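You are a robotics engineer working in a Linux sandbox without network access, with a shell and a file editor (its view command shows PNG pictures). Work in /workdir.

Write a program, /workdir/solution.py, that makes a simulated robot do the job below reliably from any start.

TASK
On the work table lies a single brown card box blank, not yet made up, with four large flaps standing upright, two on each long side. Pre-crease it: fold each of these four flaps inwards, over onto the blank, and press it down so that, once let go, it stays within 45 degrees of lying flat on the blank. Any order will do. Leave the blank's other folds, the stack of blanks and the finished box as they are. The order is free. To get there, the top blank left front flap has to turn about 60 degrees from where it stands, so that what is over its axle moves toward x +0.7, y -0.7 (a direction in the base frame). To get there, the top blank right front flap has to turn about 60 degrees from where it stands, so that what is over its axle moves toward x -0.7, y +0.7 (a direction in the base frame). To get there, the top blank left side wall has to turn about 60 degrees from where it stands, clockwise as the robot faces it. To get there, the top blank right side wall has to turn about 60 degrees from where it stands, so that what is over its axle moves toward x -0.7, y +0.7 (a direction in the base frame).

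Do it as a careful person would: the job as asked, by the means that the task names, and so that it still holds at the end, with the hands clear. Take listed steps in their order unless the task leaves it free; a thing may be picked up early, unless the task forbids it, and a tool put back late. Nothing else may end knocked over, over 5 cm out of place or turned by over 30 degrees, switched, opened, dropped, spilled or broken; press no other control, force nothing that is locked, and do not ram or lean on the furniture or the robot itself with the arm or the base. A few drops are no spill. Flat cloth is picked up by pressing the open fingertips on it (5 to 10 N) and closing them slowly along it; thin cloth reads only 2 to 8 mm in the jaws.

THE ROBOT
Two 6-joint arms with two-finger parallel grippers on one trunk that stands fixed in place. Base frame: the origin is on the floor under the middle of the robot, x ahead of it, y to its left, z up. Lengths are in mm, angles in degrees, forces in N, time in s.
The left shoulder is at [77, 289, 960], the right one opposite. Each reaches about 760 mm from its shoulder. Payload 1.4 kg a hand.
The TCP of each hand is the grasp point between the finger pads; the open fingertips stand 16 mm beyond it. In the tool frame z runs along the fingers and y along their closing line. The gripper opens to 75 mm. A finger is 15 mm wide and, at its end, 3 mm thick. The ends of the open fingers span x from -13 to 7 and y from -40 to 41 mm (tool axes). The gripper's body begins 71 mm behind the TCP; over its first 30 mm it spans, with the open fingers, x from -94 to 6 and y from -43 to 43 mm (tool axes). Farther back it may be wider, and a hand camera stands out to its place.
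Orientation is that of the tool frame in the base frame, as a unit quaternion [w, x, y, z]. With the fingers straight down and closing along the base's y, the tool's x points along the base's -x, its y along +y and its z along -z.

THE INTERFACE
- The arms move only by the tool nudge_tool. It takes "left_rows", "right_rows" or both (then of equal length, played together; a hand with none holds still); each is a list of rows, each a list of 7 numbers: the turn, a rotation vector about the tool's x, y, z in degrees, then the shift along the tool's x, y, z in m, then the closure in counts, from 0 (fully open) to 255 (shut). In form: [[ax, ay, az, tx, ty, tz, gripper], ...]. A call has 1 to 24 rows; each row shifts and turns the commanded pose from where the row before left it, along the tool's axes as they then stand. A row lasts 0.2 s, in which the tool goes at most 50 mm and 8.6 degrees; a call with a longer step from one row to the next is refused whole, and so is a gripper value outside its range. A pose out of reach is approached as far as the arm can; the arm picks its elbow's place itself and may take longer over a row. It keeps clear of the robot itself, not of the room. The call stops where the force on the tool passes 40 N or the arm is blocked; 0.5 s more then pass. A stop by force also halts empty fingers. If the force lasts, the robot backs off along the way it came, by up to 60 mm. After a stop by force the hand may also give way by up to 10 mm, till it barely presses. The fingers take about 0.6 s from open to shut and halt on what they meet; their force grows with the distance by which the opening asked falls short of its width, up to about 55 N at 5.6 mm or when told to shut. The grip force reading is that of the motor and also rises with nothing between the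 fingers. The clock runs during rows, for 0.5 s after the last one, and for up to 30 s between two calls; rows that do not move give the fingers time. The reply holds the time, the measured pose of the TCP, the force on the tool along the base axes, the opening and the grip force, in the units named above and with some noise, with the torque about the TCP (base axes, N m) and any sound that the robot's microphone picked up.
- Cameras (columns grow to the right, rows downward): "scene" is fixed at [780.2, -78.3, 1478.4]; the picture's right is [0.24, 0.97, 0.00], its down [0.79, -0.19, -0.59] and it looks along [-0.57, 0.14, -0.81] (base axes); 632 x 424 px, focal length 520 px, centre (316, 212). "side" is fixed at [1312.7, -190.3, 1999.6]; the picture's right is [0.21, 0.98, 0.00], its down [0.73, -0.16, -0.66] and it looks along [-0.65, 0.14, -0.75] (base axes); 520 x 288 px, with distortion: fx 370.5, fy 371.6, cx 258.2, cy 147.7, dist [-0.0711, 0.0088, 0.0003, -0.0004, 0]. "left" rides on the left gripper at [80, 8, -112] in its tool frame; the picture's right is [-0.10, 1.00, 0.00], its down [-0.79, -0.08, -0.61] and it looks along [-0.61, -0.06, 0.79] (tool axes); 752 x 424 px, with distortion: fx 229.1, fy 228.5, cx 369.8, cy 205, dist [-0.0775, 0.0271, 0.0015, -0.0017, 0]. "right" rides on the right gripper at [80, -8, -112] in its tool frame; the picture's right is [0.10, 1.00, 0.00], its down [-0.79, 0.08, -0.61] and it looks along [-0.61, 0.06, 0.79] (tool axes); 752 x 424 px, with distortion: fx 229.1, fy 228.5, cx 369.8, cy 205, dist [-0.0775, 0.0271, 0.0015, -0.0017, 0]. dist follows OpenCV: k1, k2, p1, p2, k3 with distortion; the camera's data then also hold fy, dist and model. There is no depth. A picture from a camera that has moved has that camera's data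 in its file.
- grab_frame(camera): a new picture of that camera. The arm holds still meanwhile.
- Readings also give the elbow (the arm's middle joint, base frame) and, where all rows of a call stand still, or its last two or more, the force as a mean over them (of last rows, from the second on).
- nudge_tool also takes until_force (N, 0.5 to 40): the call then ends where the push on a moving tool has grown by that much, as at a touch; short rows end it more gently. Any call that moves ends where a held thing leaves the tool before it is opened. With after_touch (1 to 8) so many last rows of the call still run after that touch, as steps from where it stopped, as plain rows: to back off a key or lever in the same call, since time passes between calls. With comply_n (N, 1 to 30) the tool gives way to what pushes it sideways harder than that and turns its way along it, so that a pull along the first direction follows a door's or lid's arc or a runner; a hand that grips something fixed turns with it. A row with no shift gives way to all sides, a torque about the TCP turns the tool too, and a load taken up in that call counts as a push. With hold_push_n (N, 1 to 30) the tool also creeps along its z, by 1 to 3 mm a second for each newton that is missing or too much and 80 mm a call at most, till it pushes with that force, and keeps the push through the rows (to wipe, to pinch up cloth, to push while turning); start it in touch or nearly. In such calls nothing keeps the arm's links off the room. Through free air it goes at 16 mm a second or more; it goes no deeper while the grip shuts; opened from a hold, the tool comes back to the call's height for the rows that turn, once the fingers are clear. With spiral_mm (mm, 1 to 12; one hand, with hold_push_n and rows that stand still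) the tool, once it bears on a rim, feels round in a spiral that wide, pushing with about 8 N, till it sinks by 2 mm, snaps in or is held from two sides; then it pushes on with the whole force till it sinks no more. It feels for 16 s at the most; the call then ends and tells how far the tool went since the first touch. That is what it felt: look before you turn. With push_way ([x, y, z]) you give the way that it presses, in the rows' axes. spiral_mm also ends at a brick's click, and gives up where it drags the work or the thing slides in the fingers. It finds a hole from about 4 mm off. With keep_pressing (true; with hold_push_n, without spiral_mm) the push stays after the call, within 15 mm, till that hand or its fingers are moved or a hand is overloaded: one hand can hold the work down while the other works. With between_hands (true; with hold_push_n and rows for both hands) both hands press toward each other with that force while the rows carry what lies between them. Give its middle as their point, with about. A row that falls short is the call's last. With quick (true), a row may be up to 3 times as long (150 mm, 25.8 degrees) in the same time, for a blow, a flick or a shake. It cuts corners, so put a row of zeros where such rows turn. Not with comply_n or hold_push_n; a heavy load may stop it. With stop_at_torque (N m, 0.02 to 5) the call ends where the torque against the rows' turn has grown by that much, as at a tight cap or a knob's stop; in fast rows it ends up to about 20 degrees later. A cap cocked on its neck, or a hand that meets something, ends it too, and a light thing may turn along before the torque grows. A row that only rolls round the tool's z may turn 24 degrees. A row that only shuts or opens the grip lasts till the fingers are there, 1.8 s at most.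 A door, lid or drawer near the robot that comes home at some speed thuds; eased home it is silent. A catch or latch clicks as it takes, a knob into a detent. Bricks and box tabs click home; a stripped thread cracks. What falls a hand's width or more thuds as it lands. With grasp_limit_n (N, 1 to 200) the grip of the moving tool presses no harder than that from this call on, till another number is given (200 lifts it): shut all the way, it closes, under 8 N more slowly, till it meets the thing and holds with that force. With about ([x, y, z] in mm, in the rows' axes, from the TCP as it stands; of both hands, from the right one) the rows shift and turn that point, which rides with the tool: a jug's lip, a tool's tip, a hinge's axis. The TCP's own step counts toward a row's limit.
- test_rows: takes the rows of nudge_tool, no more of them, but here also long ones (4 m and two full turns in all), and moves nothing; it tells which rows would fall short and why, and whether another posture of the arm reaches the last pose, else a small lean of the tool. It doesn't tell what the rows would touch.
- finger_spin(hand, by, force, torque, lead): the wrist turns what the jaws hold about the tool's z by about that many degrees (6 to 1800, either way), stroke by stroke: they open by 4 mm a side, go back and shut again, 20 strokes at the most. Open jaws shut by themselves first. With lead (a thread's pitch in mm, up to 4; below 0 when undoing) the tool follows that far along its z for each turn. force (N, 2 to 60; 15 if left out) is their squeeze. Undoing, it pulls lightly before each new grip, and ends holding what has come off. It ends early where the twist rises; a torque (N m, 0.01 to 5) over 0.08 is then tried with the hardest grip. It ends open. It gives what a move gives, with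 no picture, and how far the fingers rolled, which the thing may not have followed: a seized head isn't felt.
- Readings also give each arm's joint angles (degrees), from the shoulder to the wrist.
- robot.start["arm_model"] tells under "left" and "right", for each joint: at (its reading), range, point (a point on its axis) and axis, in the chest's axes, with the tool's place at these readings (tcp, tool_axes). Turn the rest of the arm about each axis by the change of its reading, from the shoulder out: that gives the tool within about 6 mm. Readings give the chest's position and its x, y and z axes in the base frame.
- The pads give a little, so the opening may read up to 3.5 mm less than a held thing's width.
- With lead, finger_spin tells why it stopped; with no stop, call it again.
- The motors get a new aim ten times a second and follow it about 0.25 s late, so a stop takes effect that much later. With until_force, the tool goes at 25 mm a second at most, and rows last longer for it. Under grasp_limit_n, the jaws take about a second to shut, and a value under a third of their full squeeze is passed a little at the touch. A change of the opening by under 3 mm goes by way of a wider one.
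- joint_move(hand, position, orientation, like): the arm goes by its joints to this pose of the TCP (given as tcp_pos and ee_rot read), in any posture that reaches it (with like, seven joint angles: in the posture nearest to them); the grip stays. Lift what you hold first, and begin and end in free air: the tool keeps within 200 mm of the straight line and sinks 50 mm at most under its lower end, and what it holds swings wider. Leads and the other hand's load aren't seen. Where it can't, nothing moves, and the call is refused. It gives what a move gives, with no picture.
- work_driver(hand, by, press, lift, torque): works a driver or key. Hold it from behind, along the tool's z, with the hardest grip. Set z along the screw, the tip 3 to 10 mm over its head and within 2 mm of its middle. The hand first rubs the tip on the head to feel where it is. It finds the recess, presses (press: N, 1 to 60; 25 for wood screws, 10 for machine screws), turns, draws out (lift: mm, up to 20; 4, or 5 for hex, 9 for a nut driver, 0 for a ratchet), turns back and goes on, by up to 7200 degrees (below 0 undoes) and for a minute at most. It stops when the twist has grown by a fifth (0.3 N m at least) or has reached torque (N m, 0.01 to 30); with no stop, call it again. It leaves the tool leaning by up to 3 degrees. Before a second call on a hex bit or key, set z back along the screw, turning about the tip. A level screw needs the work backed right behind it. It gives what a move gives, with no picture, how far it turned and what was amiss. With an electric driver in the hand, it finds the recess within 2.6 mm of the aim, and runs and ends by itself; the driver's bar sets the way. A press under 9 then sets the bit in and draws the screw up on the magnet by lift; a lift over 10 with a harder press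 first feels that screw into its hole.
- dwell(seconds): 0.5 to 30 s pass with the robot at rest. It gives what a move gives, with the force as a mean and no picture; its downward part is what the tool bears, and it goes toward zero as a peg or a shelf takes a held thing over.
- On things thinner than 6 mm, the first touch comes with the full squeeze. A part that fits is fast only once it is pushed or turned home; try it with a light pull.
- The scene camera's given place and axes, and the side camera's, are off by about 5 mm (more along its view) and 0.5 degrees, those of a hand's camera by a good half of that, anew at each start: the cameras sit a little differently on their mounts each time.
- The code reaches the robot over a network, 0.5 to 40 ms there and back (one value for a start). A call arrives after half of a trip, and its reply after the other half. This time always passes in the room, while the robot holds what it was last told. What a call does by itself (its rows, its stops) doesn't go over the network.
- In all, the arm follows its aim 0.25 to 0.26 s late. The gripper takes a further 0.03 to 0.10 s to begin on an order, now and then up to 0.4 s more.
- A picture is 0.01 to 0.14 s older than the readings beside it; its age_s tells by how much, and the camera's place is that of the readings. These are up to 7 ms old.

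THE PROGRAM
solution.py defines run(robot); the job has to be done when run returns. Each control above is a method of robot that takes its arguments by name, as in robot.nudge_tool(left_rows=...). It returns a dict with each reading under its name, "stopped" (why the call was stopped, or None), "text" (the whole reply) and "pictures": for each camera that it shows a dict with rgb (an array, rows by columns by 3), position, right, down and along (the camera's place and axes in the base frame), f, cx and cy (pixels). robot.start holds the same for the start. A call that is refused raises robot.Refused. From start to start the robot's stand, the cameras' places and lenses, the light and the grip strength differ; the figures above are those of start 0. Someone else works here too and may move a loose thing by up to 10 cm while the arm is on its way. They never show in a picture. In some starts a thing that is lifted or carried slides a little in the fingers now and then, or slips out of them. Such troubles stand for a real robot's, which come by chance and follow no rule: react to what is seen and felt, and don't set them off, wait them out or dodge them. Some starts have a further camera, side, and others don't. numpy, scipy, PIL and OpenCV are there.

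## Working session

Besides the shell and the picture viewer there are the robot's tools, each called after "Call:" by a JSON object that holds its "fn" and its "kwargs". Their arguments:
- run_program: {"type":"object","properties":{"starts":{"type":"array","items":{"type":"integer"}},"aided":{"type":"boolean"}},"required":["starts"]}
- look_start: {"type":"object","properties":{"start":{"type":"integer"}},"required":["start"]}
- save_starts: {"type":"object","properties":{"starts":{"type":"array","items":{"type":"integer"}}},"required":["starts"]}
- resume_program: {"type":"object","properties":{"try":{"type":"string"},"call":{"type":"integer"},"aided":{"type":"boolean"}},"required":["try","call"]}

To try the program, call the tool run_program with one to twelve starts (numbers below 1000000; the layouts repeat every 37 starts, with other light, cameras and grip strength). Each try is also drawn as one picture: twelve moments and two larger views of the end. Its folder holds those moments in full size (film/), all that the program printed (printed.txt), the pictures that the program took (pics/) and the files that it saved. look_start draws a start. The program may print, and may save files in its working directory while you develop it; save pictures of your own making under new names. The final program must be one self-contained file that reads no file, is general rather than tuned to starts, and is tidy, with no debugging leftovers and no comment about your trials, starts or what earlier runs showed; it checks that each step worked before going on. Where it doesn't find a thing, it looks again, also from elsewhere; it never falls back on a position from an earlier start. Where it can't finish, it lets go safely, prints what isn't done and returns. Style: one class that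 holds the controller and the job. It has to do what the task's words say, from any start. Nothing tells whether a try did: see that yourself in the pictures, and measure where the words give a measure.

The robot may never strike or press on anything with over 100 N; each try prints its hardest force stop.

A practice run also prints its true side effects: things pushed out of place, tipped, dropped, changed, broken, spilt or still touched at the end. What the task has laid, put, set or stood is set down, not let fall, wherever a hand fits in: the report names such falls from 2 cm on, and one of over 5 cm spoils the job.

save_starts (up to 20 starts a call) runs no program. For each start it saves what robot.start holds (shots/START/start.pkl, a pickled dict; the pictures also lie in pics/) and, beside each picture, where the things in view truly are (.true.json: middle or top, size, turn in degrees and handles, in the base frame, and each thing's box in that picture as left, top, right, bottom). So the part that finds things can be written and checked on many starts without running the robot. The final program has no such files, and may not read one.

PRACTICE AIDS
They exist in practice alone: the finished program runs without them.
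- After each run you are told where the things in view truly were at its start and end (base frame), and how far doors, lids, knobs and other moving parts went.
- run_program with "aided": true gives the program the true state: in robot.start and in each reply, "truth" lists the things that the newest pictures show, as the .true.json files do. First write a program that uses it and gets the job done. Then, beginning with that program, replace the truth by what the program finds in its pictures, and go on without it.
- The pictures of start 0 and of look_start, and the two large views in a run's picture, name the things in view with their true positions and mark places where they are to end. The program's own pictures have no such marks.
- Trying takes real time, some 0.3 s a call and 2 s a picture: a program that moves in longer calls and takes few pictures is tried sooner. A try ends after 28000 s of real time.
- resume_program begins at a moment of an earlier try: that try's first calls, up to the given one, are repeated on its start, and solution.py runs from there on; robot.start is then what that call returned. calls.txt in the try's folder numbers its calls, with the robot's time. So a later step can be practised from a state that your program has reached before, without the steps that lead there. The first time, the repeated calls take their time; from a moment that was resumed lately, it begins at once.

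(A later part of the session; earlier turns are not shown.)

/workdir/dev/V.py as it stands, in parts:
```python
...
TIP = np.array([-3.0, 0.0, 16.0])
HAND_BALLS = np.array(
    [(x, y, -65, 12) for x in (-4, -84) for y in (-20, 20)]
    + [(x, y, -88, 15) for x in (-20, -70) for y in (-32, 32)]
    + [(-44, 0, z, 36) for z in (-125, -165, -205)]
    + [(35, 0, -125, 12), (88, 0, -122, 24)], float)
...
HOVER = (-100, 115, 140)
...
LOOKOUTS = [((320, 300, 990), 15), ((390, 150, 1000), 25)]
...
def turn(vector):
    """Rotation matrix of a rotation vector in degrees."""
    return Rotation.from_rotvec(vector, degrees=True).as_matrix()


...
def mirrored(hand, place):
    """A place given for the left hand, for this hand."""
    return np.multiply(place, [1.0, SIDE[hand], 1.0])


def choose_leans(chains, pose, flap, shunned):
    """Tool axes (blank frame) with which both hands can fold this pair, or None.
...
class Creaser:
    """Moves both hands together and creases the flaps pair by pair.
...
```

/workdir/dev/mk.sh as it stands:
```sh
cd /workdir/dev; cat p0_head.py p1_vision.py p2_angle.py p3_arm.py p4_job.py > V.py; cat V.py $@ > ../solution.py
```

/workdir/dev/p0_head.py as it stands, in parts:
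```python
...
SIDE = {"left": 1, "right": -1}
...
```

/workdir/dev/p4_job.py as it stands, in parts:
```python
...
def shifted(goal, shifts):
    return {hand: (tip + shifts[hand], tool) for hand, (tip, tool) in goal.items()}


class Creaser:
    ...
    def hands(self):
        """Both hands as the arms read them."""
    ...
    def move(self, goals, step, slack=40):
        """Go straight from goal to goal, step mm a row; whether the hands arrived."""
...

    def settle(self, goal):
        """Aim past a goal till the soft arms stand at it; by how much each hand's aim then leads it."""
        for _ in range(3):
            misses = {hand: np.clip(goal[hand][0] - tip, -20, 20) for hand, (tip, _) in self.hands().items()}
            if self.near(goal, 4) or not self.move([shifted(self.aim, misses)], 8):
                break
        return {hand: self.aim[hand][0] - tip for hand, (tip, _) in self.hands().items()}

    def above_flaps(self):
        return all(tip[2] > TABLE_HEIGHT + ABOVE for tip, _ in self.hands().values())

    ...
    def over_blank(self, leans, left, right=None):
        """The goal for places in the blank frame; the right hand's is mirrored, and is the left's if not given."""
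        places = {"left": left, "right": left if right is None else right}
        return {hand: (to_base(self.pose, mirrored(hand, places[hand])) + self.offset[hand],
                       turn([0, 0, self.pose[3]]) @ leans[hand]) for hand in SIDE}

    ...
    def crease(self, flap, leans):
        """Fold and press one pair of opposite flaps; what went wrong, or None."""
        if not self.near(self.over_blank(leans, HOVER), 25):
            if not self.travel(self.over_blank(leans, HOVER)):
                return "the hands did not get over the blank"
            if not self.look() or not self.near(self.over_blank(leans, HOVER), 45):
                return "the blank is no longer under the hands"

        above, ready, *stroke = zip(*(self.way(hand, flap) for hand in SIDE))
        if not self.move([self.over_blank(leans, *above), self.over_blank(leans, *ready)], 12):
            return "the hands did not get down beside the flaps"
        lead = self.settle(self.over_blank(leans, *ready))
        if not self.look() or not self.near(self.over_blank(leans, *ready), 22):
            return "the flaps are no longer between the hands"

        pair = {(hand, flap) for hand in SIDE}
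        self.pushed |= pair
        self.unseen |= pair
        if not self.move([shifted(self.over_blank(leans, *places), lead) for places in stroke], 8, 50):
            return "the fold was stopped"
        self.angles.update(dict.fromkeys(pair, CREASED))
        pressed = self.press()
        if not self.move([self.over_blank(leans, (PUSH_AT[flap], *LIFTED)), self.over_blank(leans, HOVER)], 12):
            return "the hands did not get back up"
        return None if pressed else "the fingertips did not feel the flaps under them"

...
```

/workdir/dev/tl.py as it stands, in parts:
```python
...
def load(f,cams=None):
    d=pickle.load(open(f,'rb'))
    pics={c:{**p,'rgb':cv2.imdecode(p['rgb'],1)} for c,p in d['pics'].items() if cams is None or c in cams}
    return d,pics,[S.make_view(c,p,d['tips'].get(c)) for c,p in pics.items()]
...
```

Call:
{"fn": "run_program", "kwargs": {"starts": [12,0,1], "aided": true}}

```text
start 12: the program ran to its end; ended at 88 s after 48 calls; force stops 0; side effects: blank was pushed out of place; picture: runs/013_start12/film.png
truly, at the start (base frame, mm): top blank left front flap middle [392.0, 35.0, 801.0], turned to 99.8 degrees (shut 90.0, open 0.0); top blank right front flap middle [502.0, -75.0, 801.0], turned to 99.8 degrees (shut 90.0, open 0.0); top blank left side wall middle [460.0, 106.0, 800.0], turned to 99.9 degrees (shut 90.0, open 0.0); top blank right side wall middle [572.0, -6.0, 800.0], turned to 99.9 degrees (shut 90.0, open 0.0); top blank front wall middle [447.0, -20.0, 760.0], turned to 0.0 degrees (shut 90.0, open 0.0); top blank left back flap middle [516.0, 189.0, 770.0], turned to 35.9 degrees (shut 90.0, open 0.0); top blank middle [516.0, 50.0, 760.0], turned -45.0 degrees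; top blank back wall middle [586.0, 119.0, 760.0], turned to -0.0 degrees (shut 90.0, open 0.0); top blank left lid flap middle [585.0, 262.0, 770.0], turned to 37.8 degrees (shut 90.0, open 0.0); top blank lid middle [656.0, 190.0, 760.0], turned to -0.0 degrees (shut 90.0, open 0.0); top blank right back flap middle [656.0, 49.0, 769.0], turned to 28.9 degrees (shut 90.0, open 0.0); top blank left lip tab middle [640.0, 315.0, 770.0], turned to 36.2 degrees (shut 90.0, open 0.0)
truly, at the end (base frame, mm): top blank left front flap middle [497.0, 58.0, 768.0], turned to 169.4 degrees (shut 90.0, open 0.0); top blank right front flap middle [558.0, -5.0, 768.0], turned to 169.4 degrees (shut 90.0, open 0.0); top blank left side wall middle [567.0, 128.0, 768.0], turned to 169.3 degrees (shut 90.0, open 0.0); top blank right side wall middle [630.0, 61.0, 768.0], turned to 169.5 degrees (shut 90.0, open 0.0); top blank front wall middle [528.0, 27.0, 760.0], turned to 0.0 degrees (shut 90.0, open 0.0); top blank middle [599.0, 94.0, 760.0], turned -46.0 degrees; top blank left back flap middle [602.0, 234.0, 770.0], turned to 36.1 degrees (shut 90.0, open 0.0); top blank back wall middle [670.0, 162.0, 760.0], turned to -0.0 degrees (shut 90.0, open 0.0)
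truly, parts that move: top blank left front flap turns from 90 (shut) to 0 (open) degrees: 99.8 at the start, 99.8 to 176 on the way, 169.4 at the end; top blank right front flap turns from 90 (shut) to 0 (open) degrees: 99.8 at the start, 99.8 to 176 on the way, 169.4 at the end; top blank left side wall turns from 90 (shut) to 0 (open) degrees: 99.9 at the start, 99.9 to 176 on the way, 169.3 at the end; top blank right side wall turns from 90 (shut) to 0 (open) degrees: 99.9 at the start, 99.9 to 176 on the way, 169.5 at the end; top blank front wall turns from 90 (shut) to 0 (open) degrees: 0 at the start, 0 to 0.1 on the way, 0 at the end; top blank left back flap turns from 90 (shut) to 0 (open) degrees: 35.9 at the start, 35.9 to 36.1 on the way, 36.1 at the end; top blank back wall turns from 90 (shut) to 0 (open) degrees: -0 at the start, -0 to -0 on the way, -0 at the end; top blank left lid flap turns from 90 (shut) to 0 (open) degrees: 37.8 at the start, 37.8 to 37.9 on the way, 37.9 at the end

start 0: the program ran to its end; ended at 78 s after 45 calls; force stops 0; side effects: blank was pushed out of place; picture: runs/013_start0/film.png
truly, at the start (base frame, mm): top blank left front flap middle [392.0, 35.0, 801.0], turned to 99.8 degrees (shut 90.0, open 0.0); top blank right front flap middle [502.0, -75.0, 801.0], turned to 99.8 degrees (shut 90.0, open 0.0); top blank left side wall middle [460.0, 105.0, 800.0], turned to 99.9 degrees (shut 90.0, open 0.0); top blank right side wall middle [572.0, -6.0, 800.0], turned to 99.9 degrees (shut 90.0, open 0.0); top blank front wall middle [447.0, -20.0, 760.0], turned to 0.0 degrees (shut 90.0, open 0.0); top blank left back flap middle [516.0, 189.0, 770.0], turned to 35.9 degrees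 (shut 90.0, open 0.0); top blank middle [516.0, 49.0, 760.0], turned -45.0 degrees; top blank back wall middle [586.0, 119.0, 760.0], turned to -0.0 degrees (shut 90.0, open 0.0); top blank left lid flap middle [585.0, 261.0, 770.0], turned to 37.8 degrees (shut 90.0, open 0.0); top blank right back flap middle [656.0, 49.0, 769.0], turned to 28.9 degrees (shut 90.0, open 0.0); top blank lid middle [656.0, 190.0, 760.0], turned to -0.0 degrees (shut 90.0, open 0.0); top blank left lip tab middle [640.0, 315.0, 770.0], turned to 36.2 degrees (shut 90.0, open 0.0)
truly, at the end (base frame, mm): top blank left front flap middle [403.0, 118.0, 768.0], turned to 169.4 degrees (shut 90.0, open 0.0); top blank right front flap middle [458.0, 50.0, 768.0], turned to 169.4 degrees (shut 90.0, open 0.0); top blank left side wall middle [478.0, 181.0, 768.0], turned to 169.4 degrees (shut 90.0, open 0.0); top blank right side wall middle [536.0, 109.0, 768.0], turned to 169.5 degrees (shut 90.0, open 0.0); top blank front wall middle [431.0, 84.0, 760.0], turned to 0.0 degrees (shut 90.0, open 0.0); top blank middle [507.0, 145.0, 760.0], turned -51.0 degrees; top blank left back flap middle [523.0, 284.0, 770.0], turned to 36.1 degrees (shut 90.0, open 0.0); top blank back wall middle [584.0, 207.0, 760.0], turned to -0.0 degrees (shut 90.0, open 0.0); top blank right back flap middle [647.0, 130.0, 769.0], turned to 28.8 degrees (shut 90.0, open 0.0); top blank left lid flap middle [598.0, 349.0, 770.0], turned to 37.9 degrees (shut 90.0, open 0.0); top blank lid middle [662.0, 270.0, 760.0], turned to -0.0 degrees (shut 90.0, open 0.0)
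truly, parts that move: top blank left front flap turns from 90 (shut) to 0 (open) degrees: 99.8 at the start, 99.8 to 176 on the way, 169.4 at the end; top blank right front flap turns from 90 (shut) to 0 (open) degrees: 99.8 at the start, 99.8 to 176 on the way, 169.4 at the end; top blank left side wall turns from 90 (shut) to 0 (open) degrees: 99.9 at the start, 99.9 to 176 on the way, 169.4 at the end; top blank right side wall turns from 90 (shut) to 0 (open) degrees: 99.9 at the start, 99.9 to 176 on the way, 169.5 at the end; top blank front wall turns from 90 (shut) to 0 (open) degrees: 0 at the start, 0 to 0.1 on the way, 0 at the end; top blank left back flap turns from 90 (shut) to 0 (open) degrees: 35.9 at the start, 35.9 to 36.1 on the way, 36.1 at the end; top blank back wall turns from 90 (shut) to 0 (open) degrees: -0 at the start, -0 to -0 on the way, -0 at the end; top blank left lid flap turns from 90 (shut) to 0 (open) degrees: 37.8 at the start, 37.8 to 37.9 on the way, 37.9 at the end

start 1: the program ran to its end; ended at 66 s after 43 calls; force stops 0; side effects: none; picture: runs/013_start1/film.png
truly, at the start (base frame, mm): top blank left front flap middle [321.0, 106.0, 801.0], turned to 99.8 degrees (shut 90.0, open 0.0); top blank right front flap middle [431.0, -4.0, 801.0], turned to 99.8 degrees (shut 90.0, open 0.0); top blank left side wall middle [390.0, 176.0, 800.0], turned to 99.9 degrees (shut 90.0, open 0.0); top blank right side wall middle [501.0, 64.0, 800.0], turned to 99.9 degrees (shut 90.0, open 0.0); top blank front wall middle [376.0, 51.0, 760.0], turned to 0.0 degrees (shut 90.0, open 0.0); top blank middle [445.0, 120.0, 760.0], turned -45.0 degrees; top blank left back flap middle [446.0,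 260.0, 770.0], turned to 35.9 degrees (shut 90.0, open 0.0); top blank back wall middle [515.0, 190.0, 760.0], turned to -0.0 degrees (shut 90.0, open 0.0); top blank left lid flap middle [514.0, 332.0, 770.0], turned to 37.8 degrees (shut 90.0, open 0.0); top blank right back flap middle [586.0, 120.0, 769.0], turned to 28.9 degrees (shut 90.0, open 0.0); top blank lid middle [586.0, 261.0, 760.0], turned to -0.0 degrees (shut 90.0, open 0.0); top blank left lip tab middle [569.0, 386.0, 770.0], turned to 36.2 degrees (shut 90.0, open 0.0); top blank right lid flap middle [658.0, 188.0, 768.0], turned to 27.9 degrees (shut 90.0, open 0.0)
truly, at the end (base frame, mm): top blank left front flap middle [335.0, 96.0, 768.0], turned to 169.4 degrees (shut 90.0, open 0.0); top blank right front flap middle [394.0, 31.0, 768.0], turned to 169.4 degrees (shut 90.0, open 0.0); top blank left side wall middle [406.0, 164.0, 768.0], turned to 169.5 degrees (shut 90.0, open 0.0); top blank right side wall middle [468.0, 95.0, 768.0], turned to 169.5 degrees (shut 90.0, open 0.0); top blank front wall middle [365.0, 64.0, 760.0], turned to 0.0 degrees (shut 90.0, open 0.0); top blank middle [437.0, 130.0, 760.0], turned -48.0 degrees; top blank left back flap middle [444.0, 269.0, 770.0], turned to 36.1 degrees (shut 90.0, open 0.0); top blank back wall middle [510.0, 196.0, 760.0], turned to -0.0 degrees (shut 90.0, open 0.0); top blank left lid flap middle [516.0, 338.0, 770.0], turned to 37.9 degrees (shut 90.0, open 0.0); top blank right back flap middle [577.0, 122.0, 769.0], turned to 28.8 degrees (shut 90.0, open 0.0); top blank lid middle [584.0, 263.0, 760.0], turned to -0.0 degrees (shut 90.0, open 0.0); top blank left lip tab middle [573.0, 389.0, 770.0], turned to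 36.1 degrees (shut 90.0, open 0.0); top blank right lid flap middle [653.0, 187.0, 768.0], turned to 27.8 degrees (shut 90.0, open 0.0)
truly, parts that move: top blank left front flap turns from 90 (shut) to 0 (open) degrees: 99.8 at the start, 99.8 to 176 on the way, 169.4 at the end; top blank right front flap turns from 90 (shut) to 0 (open) degrees: 99.8 at the start, 99.8 to 176 on the way, 169.4 at the end; top blank left side wall turns from 90 (shut) to 0 (open) degrees: 99.9 at the start, 99.9 to 176 on the way, 169.5 at the end; top blank right side wall turns from 90 (shut) to 0 (open) degrees: 99.9 at the start, 99.9 to 176 on the way, 169.5 at the end; top blank front wall turns from 90 (shut) to 0 (open) degrees: 0 at the start, 0 to 0.1 on the way, 0 at the end; top blank left back flap turns from 90 (shut) to 0 (open) degrees: 35.9 at the start, 35.9 to 36.1 on the way, 36.1 at the end; top blank back wall turns from 90 (shut) to 0 (open) degrees: -0 at the start, -0 to -0 on the way, -0 at the end; top blank left lid flap turns from 90 (shut) to 0 (open) degrees: 37.8 at the start, 37.8 to 37.9 on the way, 37.9 at the end
```

```bash
cd /workdir; for s in 12 1; do echo == $s; grep -v '^$' runs/013_start$s/printed.txt | grep -v SURVEY | cut -c1-170 | tail -n +11; done
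```

```text
== 12
 mv 26 l [-99. 109. 149.] lag 11 Fz 2 r [-100. -111.  141.] lag 4 Fz -1 [603.  88. 760.  47.] [100. 100. 100. 100.]
LOOK 1 True [606.  90. 761.  47.] sc 83/0.87 ri 185/0.98 le 106/0.82 [-0. 10. -9.] [-5. -2.  3.] [100. 100. 100. 100.] 0 | true [603.  88. 760.  47.] [100. 100. 100. 100.
At the front flaps the blank is no longer under the hands; looking again.
LOOK 2 True [606.  90. 761.  47.] sc 82/0.85 ri 185/0.98 le 105/0.81 [-0. 10. -9.] [-5. -2.  3.] [100. 100. 100. 100.] 0 | true [603.  88. 760.  47.] [100. 100. 100. 100.
 mv 34 l [-102.  114.  152.] lag 12 Fz -2 r [ -99. -113.  145.] lag 6 Fz 2 [603.  88. 760.  47.] [100. 100. 100. 100.]
LOOK 3 True [607.  90. 758.  46.] sc 57/0.59 ri 94/0.90 le 100/0.83 [-1.  7. -7.] [ 1. -8.  5.] [100. 100. 100. 100.] 0 | true [603.  88. 760.  47.] [100. 100. 100. 100.]
 mv 40 l [-99.  99.  76.] lag 21 Fz 3 r [ -97. -108.   67.] lag 10 Fz 2 [603.  88. 760.  47.] [100. 100. 100. 100.]
 mv 41 l [-100.  108.   57.] lag 21 Fz 3 r [ -99. -109.   57.] lag 9 Fz 3 [603.  88. 760.  47.] [100. 100. 100. 100.]
LOOK 4 True [605.  88. 762.  47.] sc 91/0.98 ri 103/0.97 le 99/0.80 [ -1.  11. -12.] [-4. -5.  5.] [100. 100. 100. 100.] 0 | true [603.  88. 760.  47.] [100. 100. 100. 10
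 mv 48 l [-97.  39.   7.] lag 25 Fz 3 r [-99. -43.   7.] lag 13 Fz 2 [599.  91. 760.  45.] [176. 176. 100. 100.]
 mv 49 l [-97.  37.   7.] lag 31 Fz 4 r [-96. -44.   6.] lag 18 Fz 4 [599.  91. 760.  45.] [176. 176. 100. 100.]
 mv 50 l [-95.  33.   7.] lag 37 Fz 5 r [-95. -45.   6.] lag 23 Fz 4 [599.  91. 760.  45.] [176. 176. 100. 100.]
 mv 51 l [-94.  30.   7.] lag 43 Fz 6 r [-91. -46.   6.] lag 29 Fz 5 [599.  91. 760.  45.] [176. 176. 100. 100.]
 mv 52 l [-94.  30.   7.] lag 43 Fz 7 r [-89. -47.   6.] lag 34 Fz 7 [599.  91. 760.  45.] [176. 176. 100. 100.]
 mv 56 l [-100.  105.  151.] lag 15 Fz -1 r [ -98. -112.  145.] lag 6 Fz -1 [599.  91. 760.  45.] [169. 169. 100. 100.]
LOOK 5 True [601.  92. 762.  45.] sc 61/0.66 ri 93/0.95 le 122/0.87 [ -0.  10. -11.] [-5. -4.  4.] [170. 170. 100. 100.] 2 | true [599.  91. 760.  45.] [169. 169. 100. 10
 mv 63 l [-18.  99.  77.] lag 22 Fz 3 r [ -17. -108.   67.] lag 10 Fz 3 [599.  91. 760.  45.] [169. 169. 100. 100.]
 mv 64 l [-20. 108.  58.] lag 23 Fz 3 r [ -18. -110.   59.] lag 12 Fz 1 [599.  91. 760.  45.] [169. 169. 100. 100.]
LOOK 6 True [601.  91. 764.  45.] sc 63/0.68 ri 63/0.88 le 143/0.87 [ -2.   7. -14.] [-3. -2. 11.] [170. 170. 100. 100.] 0 | true [599.  91. 760.  45.] [169. 169. 100. 10
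 mv 71 l [-18.  40.   7.] lag 27 Fz 3 r [-23. -41.   1.] lag 9 Fz 2 [595.  96. 760.  44.] [170. 169. 176. 175.]
 mv 72 l [-17.  37.   7.] lag 33 Fz 4 r [-21. -41.   1.] lag 13 Fz 3 [596.  95. 760.  44.] [169. 169. 176. 176.]
 mv 73 l [-15.  33.   7.] lag 39 Fz 5 r [-18. -43.   0.] lag 19 Fz 3 [599.  94. 760.  44.] [169. 169. 176. 176.]
 mv 74 l [-14.  31.   6.] lag 44 Fz 6 r [-16. -44.   0.] lag 24 Fz 4 [599.  94. 760.  44.] [170. 169. 176. 176.]
 mv 75 l [-14.  31.   6.] lag 44 Fz 7 r [-14. -44.  -0.] lag 29 Fz 4 [599.  94. 760.  44.] [170. 169. 176. 176.]
 mv 76 l [-14.  31.   6.] lag 44 Fz 7 r [-11. -45.  -0.] lag 35 Fz 6 [599.  94. 760.  44.] [170. 169. 176. 176.]
 mv 80 l [-100.  105.  151.] lag 15 Fz -1 r [ -96. -112.  133.] lag 8 Fz -1 [599.  94. 760.  44.] [169. 169. 169. 170.]
LOOK 7 True [601.  95. 763.  44.] sc 58/0.63 ri 79/0.96 le 127/0.96 [ -2.  10. -11.] [-6. -5.  5.] [170. 170. 170. 170.] 2 | true [599.  94. 760.  44.] [169. 169. 169. 17
 mv 88 l [-189.  231.  222.] lag 4 Fz -2 r [-345.   44.  190.] lag 4 Fz 3 [599.  94. 760.  44.] [169. 169. 169. 170.]
Done: the left front flap stays 10 degrees off flat.
Done: the right front flap stays 12 degrees off flat.
Done: the left side wall stays 10 degrees off flat.
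Done: the right side wall stays 12 degrees off flat.
== 1
MOVE TROUBLE None ['left hand out of reach, approached as far as the arm can: row 1 (row 1: the arm would meet the other arm; short by 8.0 mm and 0.0 degrees)']
 mv 9 l [-71.  23. 180.] lag 217 Fz -1 r [-223.   26.  145.] lag 0 Fz -0 [445. 120. 760.  45.] [100. 100. 100. 100.]
MOVE TROUBLE None ['left hand out of reach, approached as far as the arm can: row 1 (row 1: the arm would meet the other arm; short by 6.0 mm and 0.0 degrees)']
 mv 10 l [-71.  23. 180.] lag 196 Fz -2 r [-223.   26.  145.] lag 0 Fz -0 [445. 120. 760.  45.] [100. 100. 100. 100.]
 mv 12 l [-62.  96. 169.] lag 5 Fz -1 r [-223.   26.  145.] lag 0 Fz 0 [445. 120. 760.  45.] [100. 100. 100. 100.]
 mv 14 l [-78. 141. 230.] lag 3 Fz -2 r [-223.   26.  145.] lag 0 Fz -0 [445. 120. 760.  45.] [100. 100. 100. 100.]
 mv 17 l [-99. 110. 138.] lag 6 Fz 2 r [ -98. -114.  145.] lag 5 Fz 2 [445. 120. 760.  45.] [100. 100. 100. 100.]
LOOK 1 True [448. 117. 759.  45.] sc 83/1.00 ri 104/0.95 le 120/0.94 [-1. -2.  8.] [ 2.  2. -6.] [100. 100. 100. 100.] 0 | true [445. 120. 760.  45.] [100. 100. 100. 100.
 mv 22 l [-100.  103.   59.] lag 7 Fz 2 r [-100. -111.   64.] lag 6 Fz 3 [445. 120. 760.  45.] [100. 100. 100. 100.]
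 mv 23 l [-100.  113.   52.] lag 6 Fz -0 r [ -99. -110.   58.] lag 6 Fz 1 [445. 120. 760.  45.] [100. 100. 100. 100.]
 mv 24 l [-100.  113.   55.] lag 7 Fz -4 r [-100. -110.   58.] lag 5 Fz 0 [445. 120. 760.  45.] [100. 100. 100. 100.]
 mv 25 l [-100.  107.   60.] lag 6 Fz -4 r [-100. -110.   58.] lag 5 Fz 1 [445. 120. 760.  45.] [100. 100. 100. 100.]
LOOK 2 True [448. 117. 759.  45.] sc 75/1.00 ri 114/0.93 le 100/0.78 [-1. -2.  7.] [ 2.  2. -6.] [100. 100. 100. 100.] 0 | true [445. 120. 760.  45.] [100. 100. 100. 100.
 mv 32 l [-100.   35.   10.] lag 8 Fz 2 r [-101.  -38.    4.] lag 5 Fz 3 [443. 123. 760.  44.] [174. 176. 100. 100.]
 mv 33 l [-100.   35.    7.] lag 10 Fz 5 r [-97. -39.   3.] lag 11 Fz 3 [443. 123. 760.  44.] [176. 176. 100. 100.]
 mv 34 l [-100.   35.    7.] lag 10 Fz 4 r [-93. -40.   3.] lag 16 Fz 4 [443. 123. 760.  44.] [176. 176. 100. 100.]
 mv 35 l [-100.   35.    7.] lag 10 Fz 4 r [-89. -40.   2.] lag 23 Fz 5 [443. 123. 760.  44.] [176. 176. 100. 100.]
 mv 38 l [-100.  112.  133.] lag 7 Fz -4 r [-100. -112.  130.] lag 10 Fz -2 [443. 123. 760.  44.] [170. 169. 100. 100.]
LOOK 3 True [446. 119. 759.  44.] sc 91/0.99 ri 107/0.96 le 146/0.95 [-1. -2.  7.] [ 2.  1. -6.] [170. 170. 100. 100.] 2 | true [443. 123. 760.  44.] [170. 169. 100. 100.
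 mv 45 l [-19. 103.  61.] lag 7 Fz 0 r [ -18. -112.   66.] lag 8 Fz 2 [443. 123. 760.  44.] [170. 169. 100. 100.]
 mv 46 l [-21. 111.  54.] lag 6 Fz 1 r [ -20. -109.   59.] lag 9 Fz 1 [443. 123. 760.  44.] [170. 169. 100. 100.]
LOOK 4 True [447. 120. 758.  44.] sc 65/1.00 ri 92/0.96 le 143/0.88 [-1. -0.  8.] [ 3.  0. -7.] [170. 168. 100. 100.] 0 | true [443. 123. 760.  44.] [170. 169. 100. 100.]
 mv 53 l [-19.  39.   8.] lag 8 Fz 2 r [-18. -39.   6.] lag 12 Fz 3 [437. 130. 760.  42.] [169. 169. 176. 176.]
 mv 54 l [-19.  39.   7.] lag 11 Fz 7 r [-15. -40.   5.] lag 17 Fz 3 [437. 130. 760.  42.] [169. 169. 176. 176.]
 mv 54 l [-19.  39.   7.] lag 11 Fz 7 r [-12. -40.   5.] lag 23 Fz 4 [437. 130. 760.  42.] [169. 169. 176. 176.]
 mv 55 l [-19.  39.   7.] lag 11 Fz 7 r [-10. -40.   4.] lag 28 Fz 5 [437. 130. 760.  42.] [169. 169. 176. 176.]
 mv 60 l [-100.  109.  138.] lag 7 Fz -1 r [ -98. -115.  136.] lag 5 Fz -2 [437. 130. 760.  42.] [169. 169. 170. 170.]
LOOK 5 True [440. 125. 759.  42.] sc 90/0.99 ri 101/0.97 le 140/0.99 [-2. -2.  8.] [ 3.  1. -6.] [170. 168. 170. 170.] 2 | true [437. 130. 760.  42.] [169. 169. 170. 170.
 mv 66 l [-82. 124. 225.] lag 4 Fz -2 r [-235.   -1.  152.] lag 1 Fz -1 [437. 130. 760.  42.] [169. 169. 170. 170.]
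Done: the left front flap stays 10 degrees off flat.
Done: the right front flap stays 10 degrees off flat.
Done: the left side wall stays 12 degrees off flat.
Done: the right side wall stays 10 degrees off flat.
```

```bash
cd /workdir; grep -v '^$' runs/013_start1/printed.txt | cut -c1-190 | head -11; head -12 runs/013_start1/calls.txt | cut -c1-150; cd dev; python3 - <<'E'
p=open('p4_job.py').read()
a=p.index("    def settle("); b=p.index("    def above_flaps(")
p=p[:a]+'''    def lead(self):
        """By how much each fingertip's aim leads it; the soft arms trail the more, the farther they reach."""
        return {hand: self.aim[hand][0] - tip for hand, (tip, _) in self.hands().items()}

'''+p[b:]
p=p.replace('''        if not self.move([self.over_blank(leans, *above), self.over_blank(leans, *ready)], 12):
            return "the hands did not get down beside the flaps"
        lead = self.settle(self.over_blank(leans, *ready))
''','''        if not (self.move([self.over_blank(leans, *above), self.over_blank(leans, *ready)], 12)
                and self.move([shifted(self.aim, self.lead())], 8)):
            return "the hands did not get down beside the flaps"
''')
p=p.replace("        pair = {(hand, flap) for hand in SIDE}\n","        lead, pair = self.lead(), {(hand, flap) for hand in SIDE}\n")
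open('p4_job.py','w').write(p)
E
python3 - <<'E'
import pickle,numpy as np
np.set_printoptions(precision=0,suppress=True)
L=[];R=[]
for s in range(37):
    d=pickle.load(open(f'/workdir/shots/{s}/start.pkl','rb')); L.append(d['left_tcp_pos']); R.append(d['right_tcp_pos'])
print(np.min(L,0),np.max(L,0),np.min(R,0),np.max(R,0))
E
sh mk.sh p9_log.py p8_faulty.py; cat p8_faulty.py
```

```text
LOOK 0 True [447. 114. 759.  45.] sc 83/1.00 ri 102/0.94 le 97/0.96 [1. 2. 2.] [-1. -6.  1.] [100. 100. 100. 100.] 0 | true [445. 120. 760.  45.] [100. 100. 100. 100.]
SURVEY True [100. 100. 100. 100.] set()
DRAG 10 100
MOVE TROUBLE None ['left hand out of reach, approached as far as the arm can: row 10 (row 10: the arm would meet the other arm; short by 7.0 mm and 2.0 degrees)']
 mv 5 l [-71.  23. 180.] lag 25 Fz -2 r [-223.   26.  145.] lag 0 Fz 0 [445. 120. 760.  45.] [100. 100. 100. 100.]
MOVE TROUBLE None ['left hand out of reach, approached as far as the arm can: row 1 (row 1: the arm would meet the other arm; short by 9.0 mm and 2.0 degrees)']
 mv 6 l [-71.  23. 180.] lag 25 Fz -1 r [-223.   26.  145.] lag 0 Fz 1 [445. 120. 760.  45.] [100. 100. 100. 100.]
MOVE TROUBLE None ['left hand out of reach, approached as far as the arm can: row 1 (row 1: the arm would meet the other arm; short by 11.0 mm and 0.0 degrees)']
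 mv 8 l [-71.  23. 180.] lag 162 Fz -1 r [-223.   26.  145.] lag 0 Fz 0 [445. 120. 760.  45.] [100. 100. 100. 100.]
MOVE TROUBLE None ['left hand out of reach, approached as far as the arm can: row 1 (row 1: the arm would meet the other arm; short by 6.0 mm and 0.0 degrees)']
 mv 8 l [-71.  23. 180.] lag 199 Fz -2 r [-223.   26.  145.] lag 0 Fz 0 [445. 120. 760.  45.] [100. 100. 100. 100.]
1 5.3 s nudge_tool
2 6.0 s nudge_tool
3 6.8 s joint_move
4 7.5 s nudge_tool
5 8.2 s nudge_tool
6 8.9 s nudge_tool
7 9.7 s nudge_tool
8 11.6 s nudge_tool
9 14.3 s nudge_tool
10 17.3 s nudge_tool
11 17.3 s grab_frame
12 17.4 s grab_frame
[279. 112. 919.] [ 413.  292. 1021.] [ 255. -179.  920.] [ 372.  -29. 1017.]
class Faulty(Logged):
    rng=np.random.default_rng(); spoil=False; tries={}
    def crease(s,flap,leans):
        s.tries[flap]=s.tries.get(flap,0)+1; s.spoil=s.tries[flap]<=2
        return super().crease(flap,leans)
    def move(s,goals,*a,**k):
        if s.spoil and len(goals)==len(STROKE)+1:
            cut={h:int(s.rng.choice([1,2,3,4,6] if s.tries[list(s.tries)[-1]]==1 else [3,6,6,6,6])) for h in SIDE}; print('SPOIL',cut)
            goals=[{h:goals[min(i,cut[h])][h] for h in SIDE} for i in range(len(goals))]
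            ok=super().move(goals,*a,**k)
            up={h:(t+[0,0,0],R) for h,(t,R) in s.aim.items()}
            for h in SIDE:
                b=to_blank(s.pose,up[h][0]); up[h]=(to_base(s.pose,[b[0],b[1]+SIDE[h]*25,max(b[2],0)+50]),up[h][1])
            super().move([up],10); s.skip=True
            return ok
        if getattr(s,'skip',False): goals=goals[-1:]; s.skip=False
        return super().move(goals,*a,**k)
    def press(s): return True if s.spoil else super().press()
def run(robot):
    try: Faulty(robot).run()
    finally: print('\n'*3000)
```

```bash
cd /workdir/dev; export OMP_NUM_THREADS=1; cat > tp.py <<'E'
import pickle,numpy as np
from V import *
from scipy.spatial.transform import Slerp
np.set_printoptions(precision=0,suppress=True)
d=pickle.load(open('/workdir/shots/0/start.pkl','rb'))
class R: start=d
c=Creaser(R)
rng=np.random.default_rng(0); D=turn([0,180,0]); r=HAND_BALLS[:,3]
def gap(g0,g1):
    m=1e9; low=1e9
    for t in np.linspace(0,1,15):
        B={}
        for h in SIDE:
            T=Slerp([0,1],Rotation.from_matrix([g0[h][1],g1[h][1]]))(t).as_matrix()
            B[h]=(HAND_BALLS[:,:3]-TIP)@T.T+g0[h][0]*(1-t)+g1[h][0]*t
            low=min(low,(B[h][:,2]-r).min()-760)
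        m=min(m,(np.linalg.norm(B['left'][:,None]-B['right'],axis=2)-r[:,None]-r).min())
    return m,low
S=[pickle.load(open(f'/workdir/shots/{s}/start.pkl','rb')) for s in range(37)]
for xy in ((445,120),(481,85),(516,49)):
    c.pose=np.array([*xy,760,45.]); leans=choose_leans(c.chains,c.pose,'front flap',{'left':[],'right':[]}); g1=c.over_blank(leans,HOVER)
    out=[]
    for a in S:
        for b in S[::3]:
            g0={'left':(np.array(a['left_tcp_pos'])-[0,0,16],D),'right':(np.array(b['right_tcp_pos'])-[0,0,16],D)}
            out.append((*gap(g0,g1),gap(g0,g0)[0]))
    out=np.array(out); print(xy,'min gap pct',np.percentile(out[:,0],[0,1,10,50]),'start gap min',out[:,2].min(),'low',out[:,1].min(),'hover',gap(g1,g1))
    for place,lean in LOOKOUTS:
        g={h:(mirrored(h,place),turn([0,180-lean,0])) for h in SIDE}; print('   lookout',np.array(gap(g1,g)))
E
python3 tp.py
```

```text
(445, 120) min gap pct [ 60.  90. 131. 144.] start gap min 59.96102919493853 low 162.8294375300752 hover (np.float64(143.95269740823738), np.float64(162.8294375300751))
   lookout [144. 163.]
   lookout [144. 163.]
(481, 85) min gap pct [ 60.  90. 131. 144.] start gap min 59.96102919493853 low 162.8294375300752 hover (np.float64(143.9526974082374), np.float64(162.8294375300751))
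   lookout [144. 163.]
   lookout [144. 163.]
(516, 49) min gap pct [ 60.  90. 131. 144.] start gap min 59.96102919493853 low 162.8294375300752 hover (np.float64(143.95269740823738), np.float64(162.8294375300751))
   lookout [144. 163.]
   lookout [144. 163.]
```

Call:
{"fn": "run_program", "kwargs": {"starts": [6,13,11,9], "aided": true}}

```text
start 6: the program ran to its end; ended at 95 s after 59 calls; force stops 0; side effects: none; picture: runs/014_start6/film.png
truly, at the start (base frame, mm): top blank left front flap middle [392.0, 35.0, 801.0], turned to 99.8 degrees (shut 90.0, open 0.0); top blank right front flap middle [502.0, -75.0, 801.0], turned to 99.8 degrees (shut 90.0, open 0.0); top blank left side wall middle [460.0, 105.0, 800.0], turned to 99.9 degrees (shut 90.0, open 0.0); top blank right side wall middle [572.0, -6.0, 800.0], turned to 99.9 degrees (shut 90.0, open 0.0); top blank front wall middle [447.0, -20.0, 760.0], turned to 0.0 degrees (shut 90.0, open 0.0); top blank left back flap middle [516.0, 189.0, 770.0], turned to 35.9 degrees (shut 90.0, open 0.0); top blank middle [516.0, 49.0, 760.0], turned -45.0 degrees; top blank back wall middle [586.0, 119.0, 760.0], turned to -0.0 degrees (shut 90.0, open 0.0); top blank left lid flap middle [585.0, 261.0, 770.0], turned to 37.8 degrees (shut 90.0, open 0.0); top blank lid middle [656.0, 190.0, 760.0], turned to -0.0 degrees (shut 90.0, open 0.0); top blank right back flap middle [656.0, 49.0, 769.0], turned to 28.9 degrees (shut 90.0, open 0.0); top blank left lip tab middle [640.0, 315.0, 770.0], turned to 36.2 degrees (shut 90.0, open 0.0)
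truly, at the end (base frame, mm): top blank left front flap middle [411.0, 21.0, 768.0], turned to 169.3 degrees (shut 90.0, open 0.0); top blank right front flap middle [471.0, -43.0, 768.0], turned to 169.4 degrees (shut 90.0, open 0.0); top blank left side wall middle [482.0, 89.0, 768.0], turned to 169.1 degrees (shut 90.0, open 0.0); top blank right side wall middle [545.0, 21.0, 768.0], turned to 169.4 degrees (shut 90.0, open 0.0); top blank front wall middle [441.0, -11.0, 760.0], turned to 0.0 degrees (shut 90.0, open 0.0); top blank left back flap middle [520.0, 195.0, 770.0], turned to 36.1 degrees (shut 90.0, open 0.0); top blank middle [514.0, 55.0, 760.0], turned -47.0 degrees; top blank back wall middle [586.0, 122.0, 760.0], turned to -0.0 degrees (shut 90.0, open 0.0); top blank left lid flap middle [591.0, 264.0, 770.0], turned to 37.9 degrees (shut 90.0, open 0.0); top blank right back flap middle [654.0, 49.0, 769.0], turned to 28.8 degrees (shut 90.0, open 0.0); top blank lid middle [660.0, 190.0, 760.0], turned to -0.0 degrees (shut 90.0, open 0.0); top blank left lip tab middle [648.0, 315.0, 770.0], turned to 36.1 degrees (shut 90.0, open 0.0)
truly, parts that move: top blank left front flap turns from 90 (shut) to 0 (open) degrees: 99.8 at the start, 99.8 to 176 on the way, 169.3 at the end; top blank right front flap turns from 90 (shut) to 0 (open) degrees: 99.8 at the start, 99.8 to 176 on the way, 169.4 at the end; top blank left side wall turns from 90 (shut) to 0 (open) degrees: 99.9 at the start, 99.9 to 176 on the way, 169.1 at the end; top blank right side wall turns from 90 (shut) to 0 (open) degrees: 99.9 at the start, 99.9 to 176 on the way, 169.4 at the end; top blank front wall turns from 90 (shut) to 0 (open) degrees: 0 at the start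, 0 to 0.1 on the way, 0 at the end; top blank left back flap turns from 90 (shut) to 0 (open) degrees: 35.9 at the start, 35.9 to 36.1 on the way, 36.1 at the end; top blank back wall turns from 90 (shut) to 0 (open) degrees: -0 at the start, -0 to -0 on the way, -0 at the end; top blank left lid flap turns from 90 (shut) to 0 (open) degrees: 37.8 at the start, 37.8 to 37.9 on the way, 37.9 at the end

start 13: the program ran to its end; ended at 112 s after 73 calls; force stops 0; side effects: none; picture: runs/014_start13/film.png
truly, at the start (base frame, mm): top blank left front flap middle [321.0, 106.0, 801.0], turned to 99.8 degrees (shut 90.0, open 0.0); top blank right front flap middle [431.0, -4.0, 801.0], turned to 99.8 degrees (shut 90.0, open 0.0); top blank left side wall middle [390.0, 176.0, 800.0], turned to 99.9 degrees (shut 90.0, open 0.0); top blank right side wall middle [501.0, 64.0, 800.0], turned to 99.9 degrees (shut 90.0, open 0.0); top blank front wall middle [376.0, 51.0, 760.0], turned to 0.0 degrees (shut 90.0, open 0.0); top blank left back flap middle [446.0, 260.0, 770.0], turned to 35.9 degrees (shut 90.0, open 0.0); top blank middle [446.0, 120.0, 760.0], turned -45.0 degrees; top blank left lid flap middle [514.0, 332.0, 770.0], turned to 37.8 degrees (shut 90.0, open 0.0); top blank back wall middle [515.0, 190.0, 760.0], turned to -0.0 degrees (shut 90.0, open 0.0); top blank left lip tab middle [569.0, 386.0, 770.0], turned to 36.2 degrees (shut 90.0, open 0.0); top blank lid middle [586.0, 260.0, 760.0], turned to -0.0 degrees (shut 90.0, open 0.0); top blank right back flap middle [586.0, 120.0, 769.0], turned to 28.9 degrees (shut 90.0, open 0.0); top blank lid lip middle [640.0, 314.0, 760.0], turned to 0.0 degrees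 (shut 90.0, open 0.0); kraft box right lip tab middle [707.0, -17.0, 821.0], turned to 90.0 degrees (shut 90.0, open 0.0); top blank right lid flap middle [658.0, 188.0, 768.0], turned to 27.9 degrees (shut 90.0, open 0.0); kraft box lid lip middle [703.0, 72.0, 824.0], turned to 79.0 degrees (shut 90.0, open 0.0)
truly, at the end (base frame, mm): top blank left front flap middle [358.0, 74.0, 768.0], turned to 169.4 degrees (shut 90.0, open 0.0); top blank right front flap middle [421.0, 13.0, 768.0], turned to 169.5 degrees (shut 90.0, open 0.0); top blank left side wall middle [426.0, 146.0, 768.0], turned to 169.1 degrees (shut 90.0, open 0.0); top blank right side wall middle [492.0, 81.0, 768.0], turned to 169.5 degrees (shut 90.0, open 0.0); top blank front wall middle [390.0, 44.0, 760.0], turned to 0.0 degrees (shut 90.0, open 0.0); top blank left back flap middle [458.0, 253.0, 770.0], turned to 36.1 degrees (shut 90.0, open 0.0); top blank middle [459.0, 113.0, 760.0], turned -45.0 degrees; top blank left lid flap middle [526.0, 326.0, 770.0], turned to 37.9 degrees (shut 90.0, open 0.0); top blank back wall middle [528.0, 184.0, 760.0], turned to -0.0 degrees (shut 90.0, open 0.0); top blank left lip tab middle [581.0, 380.0, 770.0], turned to 36.1 degrees (shut 90.0, open 0.0); top blank lid middle [598.0, 255.0, 760.0], turned to -0.0 degrees (shut 90.0, open 0.0); top blank right back flap middle [599.0, 114.0, 769.0], turned to 28.8 degrees (shut 90.0, open 0.0); top blank lid lip middle [651.0, 309.0, 760.0], turned to 0.0 degrees (shut 90.0, open 0.0); kraft box lid lip middle [703.0, 72.0, 824.0], turned to 79.0 degrees (shut 90.0, open 0.0); top blank right lid flap middle [671.0, 182.0, 768.0], turned to 27.8 degrees (shut 90.0, open 0.0); kraft box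 front wall middle [709.0, 71.0, 801.0], turned to 90.3 degrees (shut 90.0, open 0.0)
truly, parts that move: top blank left front flap turns from 90 (shut) to 0 (open) degrees: 99.8 at the start, 99.8 to 176 on the way, 169.4 at the end; top blank right front flap turns from 90 (shut) to 0 (open) degrees: 99.8 at the start, 99.8 to 176 on the way, 169.5 at the end; top blank left side wall turns from 90 (shut) to 0 (open) degrees: 99.9 at the start, 99.9 to 176 on the way, 169.1 at the end; top blank right side wall turns from 90 (shut) to 0 (open) degrees: 99.9 at the start, 99.9 to 176 on the way, 169.5 at the end; top blank front wall turns from 90 (shut) to 0 (open) degrees: 0 at the start, 0 to 0.1 on the way, 0 at the end; top blank left back flap turns from 90 (shut) to 0 (open) degrees: 35.9 at the start, 35.9 to 36.1 on the way, 36.1 at the end; top blank left lid flap turns from 90 (shut) to 0 (open) degrees: 37.8 at the start, 37.8 to 37.9 on the way, 37.9 at the end; top blank back wall turns from 90 (shut) to 0 (open) degrees: -0 at the start, -0 to -0 on the way, -0 at the end

start 11: the program ran to its end; ended at 151 s after 97 calls; force stops 0; side effects: none; picture: runs/014_start11/film.png
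truly, at the start (base frame, mm): top blank left front flap middle [356.0, 70.0, 801.0], turned to 99.8 degrees (shut 90.0, open 0.0); top blank right front flap middle [466.0, -40.0, 801.0], turned to 99.8 degrees (shut 90.0, open 0.0); top blank left side wall middle [425.0, 141.0, 800.0], turned to 99.9 degrees (shut 90.0, open 0.0); top blank right side wall middle [537.0, 29.0, 800.0], turned to 99.9 degrees (shut 90.0, open 0.0); top blank front wall middle [412.0, 16.0, 760.0], turned to 0.0 degrees (shut 90.0, open 0.0); top blank left back flap middle [481.0, 224.0, 770.0], turned to 35.9 degrees (shut 90.0, open 0.0); top blank middle [481.0, 85.0, 760.0], turned -45.0 degrees; top blank back wall middle [551.0, 155.0, 760.0], turned to -0.0 degrees (shut 90.0, open 0.0); top blank left lid flap middle [549.0, 297.0, 770.0], turned to 37.8 degrees (shut 90.0, open 0.0); top blank right back flap middle [621.0, 84.0, 769.0], turned to 28.9 degrees (shut 90.0, open 0.0); top blank lid middle [621.0, 225.0, 760.0], turned to -0.0 degrees (shut 90.0, open 0.0); top blank left lip tab middle [604.0, 350.0, 770.0], turned to 36.2 degrees (shut 90.0, open 0.0); kraft box lid lip middle [738.0, 36.0, 824.0], turned to 79.0 degrees (shut 90.0, open 0.0)
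truly, at the end (base frame, mm): top blank left front flap middle [364.0, 66.0, 768.0], turned to 169.4 degrees (shut 90.0, open 0.0); top blank right front flap middle [419.0, -2.0, 768.0], turned to 169.4 degrees (shut 90.0, open 0.0); top blank left side wall middle [439.0, 129.0, 768.0], turned to 169.6 degrees (shut 90.0, open 0.0); top blank right side wall middle [497.0, 57.0, 768.0], turned to 169.5 degrees (shut 90.0, open 0.0); top blank front wall middle [391.0, 32.0, 760.0], turned to 0.0 degrees (shut 90.0, open 0.0); top blank middle [468.0, 93.0, 760.0], turned -51.0 degrees; top blank left back flap middle [484.0, 232.0, 770.0], turned to 36.1 degrees (shut 90.0, open 0.0); top blank back wall middle [545.0, 155.0, 760.0], turned to -0.0 degrees (shut 90.0, open 0.0); top blank left lid flap middle [560.0, 296.0, 770.0], turned to 37.9 degrees (shut 90.0, open 0.0); top blank right back flap middle [607.0, 77.0, 769.0], turned to 28.8 degrees (shut 90.0, open 0.0); top blank lid middle [623.0, 217.0, 760.0], turned to -0.0 degrees (shut 90.0, open 0.0); top blank left lip tab middle [621.0, 343.0, 770.0], turned to 36.1 degrees (shut 90.0, open 0.0); kraft box lid lip middle [738.0, 36.0, 824.0], turned to 79.0 degrees (shut 90.0, open 0.0); top blank right lid flap middle [687.0, 136.0, 768.0], turned to 27.8 degrees (shut 90.0, open 0.0)
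truly, parts that move: top blank left front flap turns from 90 (shut) to 0 (open) degrees: 99.8 at the start, 99.8 to 176 on the way, 169.4 at the end; top blank right front flap turns from 90 (shut) to 0 (open) degrees: 99.8 at the start, 99.8 to 176 on the way, 169.4 at the end; top blank left side wall turns from 90 (shut) to 0 (open) degrees: 99.9 at the start, 99.9 to 176 on the way, 169.6 at the end; top blank right side wall turns from 90 (shut) to 0 (open) degrees: 99.9 at the start, 99.9 to 176 on the way, 169.5 at the end; top blank front wall turns from 90 (shut) to 0 (open) degrees: 0 at the start, 0 to 0.1 on the way, 0 at the end; top blank left back flap turns from 90 (shut) to 0 (open) degrees: 35.9 at the start, 35.9 to 36.1 on the way, 36.1 at the end; top blank back wall turns from 90 (shut) to 0 (open) degrees: -0 at the start, -0.1 to -0 on the way, -0 at the end; top blank left lid flap turns from 90 (shut) to 0 (open) degrees: 37.8 at the start, 37.8 to 37.9 on the way, 37.9 at the end

start 9: the program ran to its end; ended at 106 s after 70 calls; force stops 0; side effects: blank was pushed out of place; picture: runs/014_start9/film.png
truly, at the start (base frame, mm): top blank left front flap middle [392.0, 35.0, 801.0], turned to 99.8 degrees (shut 90.0, open 0.0); top blank right front flap middle [502.0, -75.0, 801.0], turned to 99.8 degrees (shut 90.0, open 0.0); top blank left side wall middle [460.0, 105.0, 800.0], turned to 99.9 degrees (shut 90.0, open 0.0); top blank right side wall middle [572.0, -6.0, 800.0], turned to 99.9 degrees (shut 90.0, open 0.0); top blank front wall middle [447.0, -20.0, 760.0], turned to 0.0 degrees (shut 90.0, open 0.0); top blank left back flap middle [516.0, 189.0, 770.0], turned to 35.9 degrees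 (shut 90.0, open 0.0); top blank middle [516.0, 49.0, 760.0], turned -45.0 degrees; top blank back wall middle [586.0, 119.0, 760.0], turned to -0.0 degrees (shut 90.0, open 0.0); top blank left lid flap middle [585.0, 261.0, 770.0], turned to 37.8 degrees (shut 90.0, open 0.0); top blank right back flap middle [656.0, 49.0, 769.0], turned to 28.9 degrees (shut 90.0, open 0.0); top blank lid middle [656.0, 190.0, 760.0], turned to -0.0 degrees (shut 90.0, open 0.0); top blank left lip tab middle [640.0, 315.0, 770.0], turned to 36.2 degrees (shut 90.0, open 0.0)
truly, at the end (base frame, mm): top blank left front flap middle [353.0, 122.0, 768.0], turned to 169.4 degrees (shut 90.0, open 0.0); top blank right front flap middle [391.0, 44.0, 768.0], turned to 169.4 degrees (shut 90.0, open 0.0); top blank left side wall middle [440.0, 168.0, 768.0], turned to 169.2 degrees (shut 90.0, open 0.0); top blank right side wall middle [481.0, 85.0, 768.0], turned to 169.4 degrees (shut 90.0, open 0.0); top blank front wall middle [372.0, 83.0, 760.0], turned to 0.0 degrees (shut 90.0, open 0.0); top blank middle [460.0, 126.0, 760.0], turned -64.0 degrees; top blank left back flap middle [506.0, 258.0, 770.0], turned to 36.1 degrees (shut 90.0, open 0.0); top blank back wall middle [549.0, 169.0, 760.0], turned to -0.0 degrees (shut 90.0, open 0.0); top blank right back flap middle [593.0, 80.0, 769.0], turned to 28.8 degrees (shut 90.0, open 0.0); top blank left lid flap middle [594.0, 304.0, 770.0], turned to 37.9 degrees (shut 90.0, open 0.0); top blank lid middle [639.0, 213.0, 760.0], turned to -0.0 degrees (shut 90.0, open 0.0); top blank right lid flap middle [684.0, 120.0, 768.0], turned to 27.8 degrees (shut 90.0, open 0.0)
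truly, parts that move: top blank left front flap turns from 90 (shut) to 0 (open) degrees: 99.8 at the start, 99.8 to 176 on the way, 169.4 at the end; top blank right front flap turns from 90 (shut) to 0 (open) degrees: 99.8 at the start, 99.8 to 176 on the way, 169.4 at the end; top blank left side wall turns from 90 (shut) to 0 (open) degrees: 99.9 at the start, 99.9 to 176 on the way, 169.2 at the end; top blank right side wall turns from 90 (shut) to 0 (open) degrees: 99.9 at the start, 99.9 to 176 on the way, 169.4 at the end; top blank front wall turns from 90 (shut) to 0 (open) degrees: 0 at the start, 0 to 0.1 on the way, 0 at the end; top blank left back flap turns from 90 (shut) to 0 (open) degrees: 35.9 at the start, 35.9 to 36.1 on the way, 36.1 at the end; top blank back wall turns from 90 (shut) to 0 (open) degrees: -0 at the start, -0 to -0 on the way, -0 at the end; top blank left lid flap turns from 90 (shut) to 0 (open) degrees: 37.8 at the start, 37.8 to 37.9 on the way, 37.9 at the end
```

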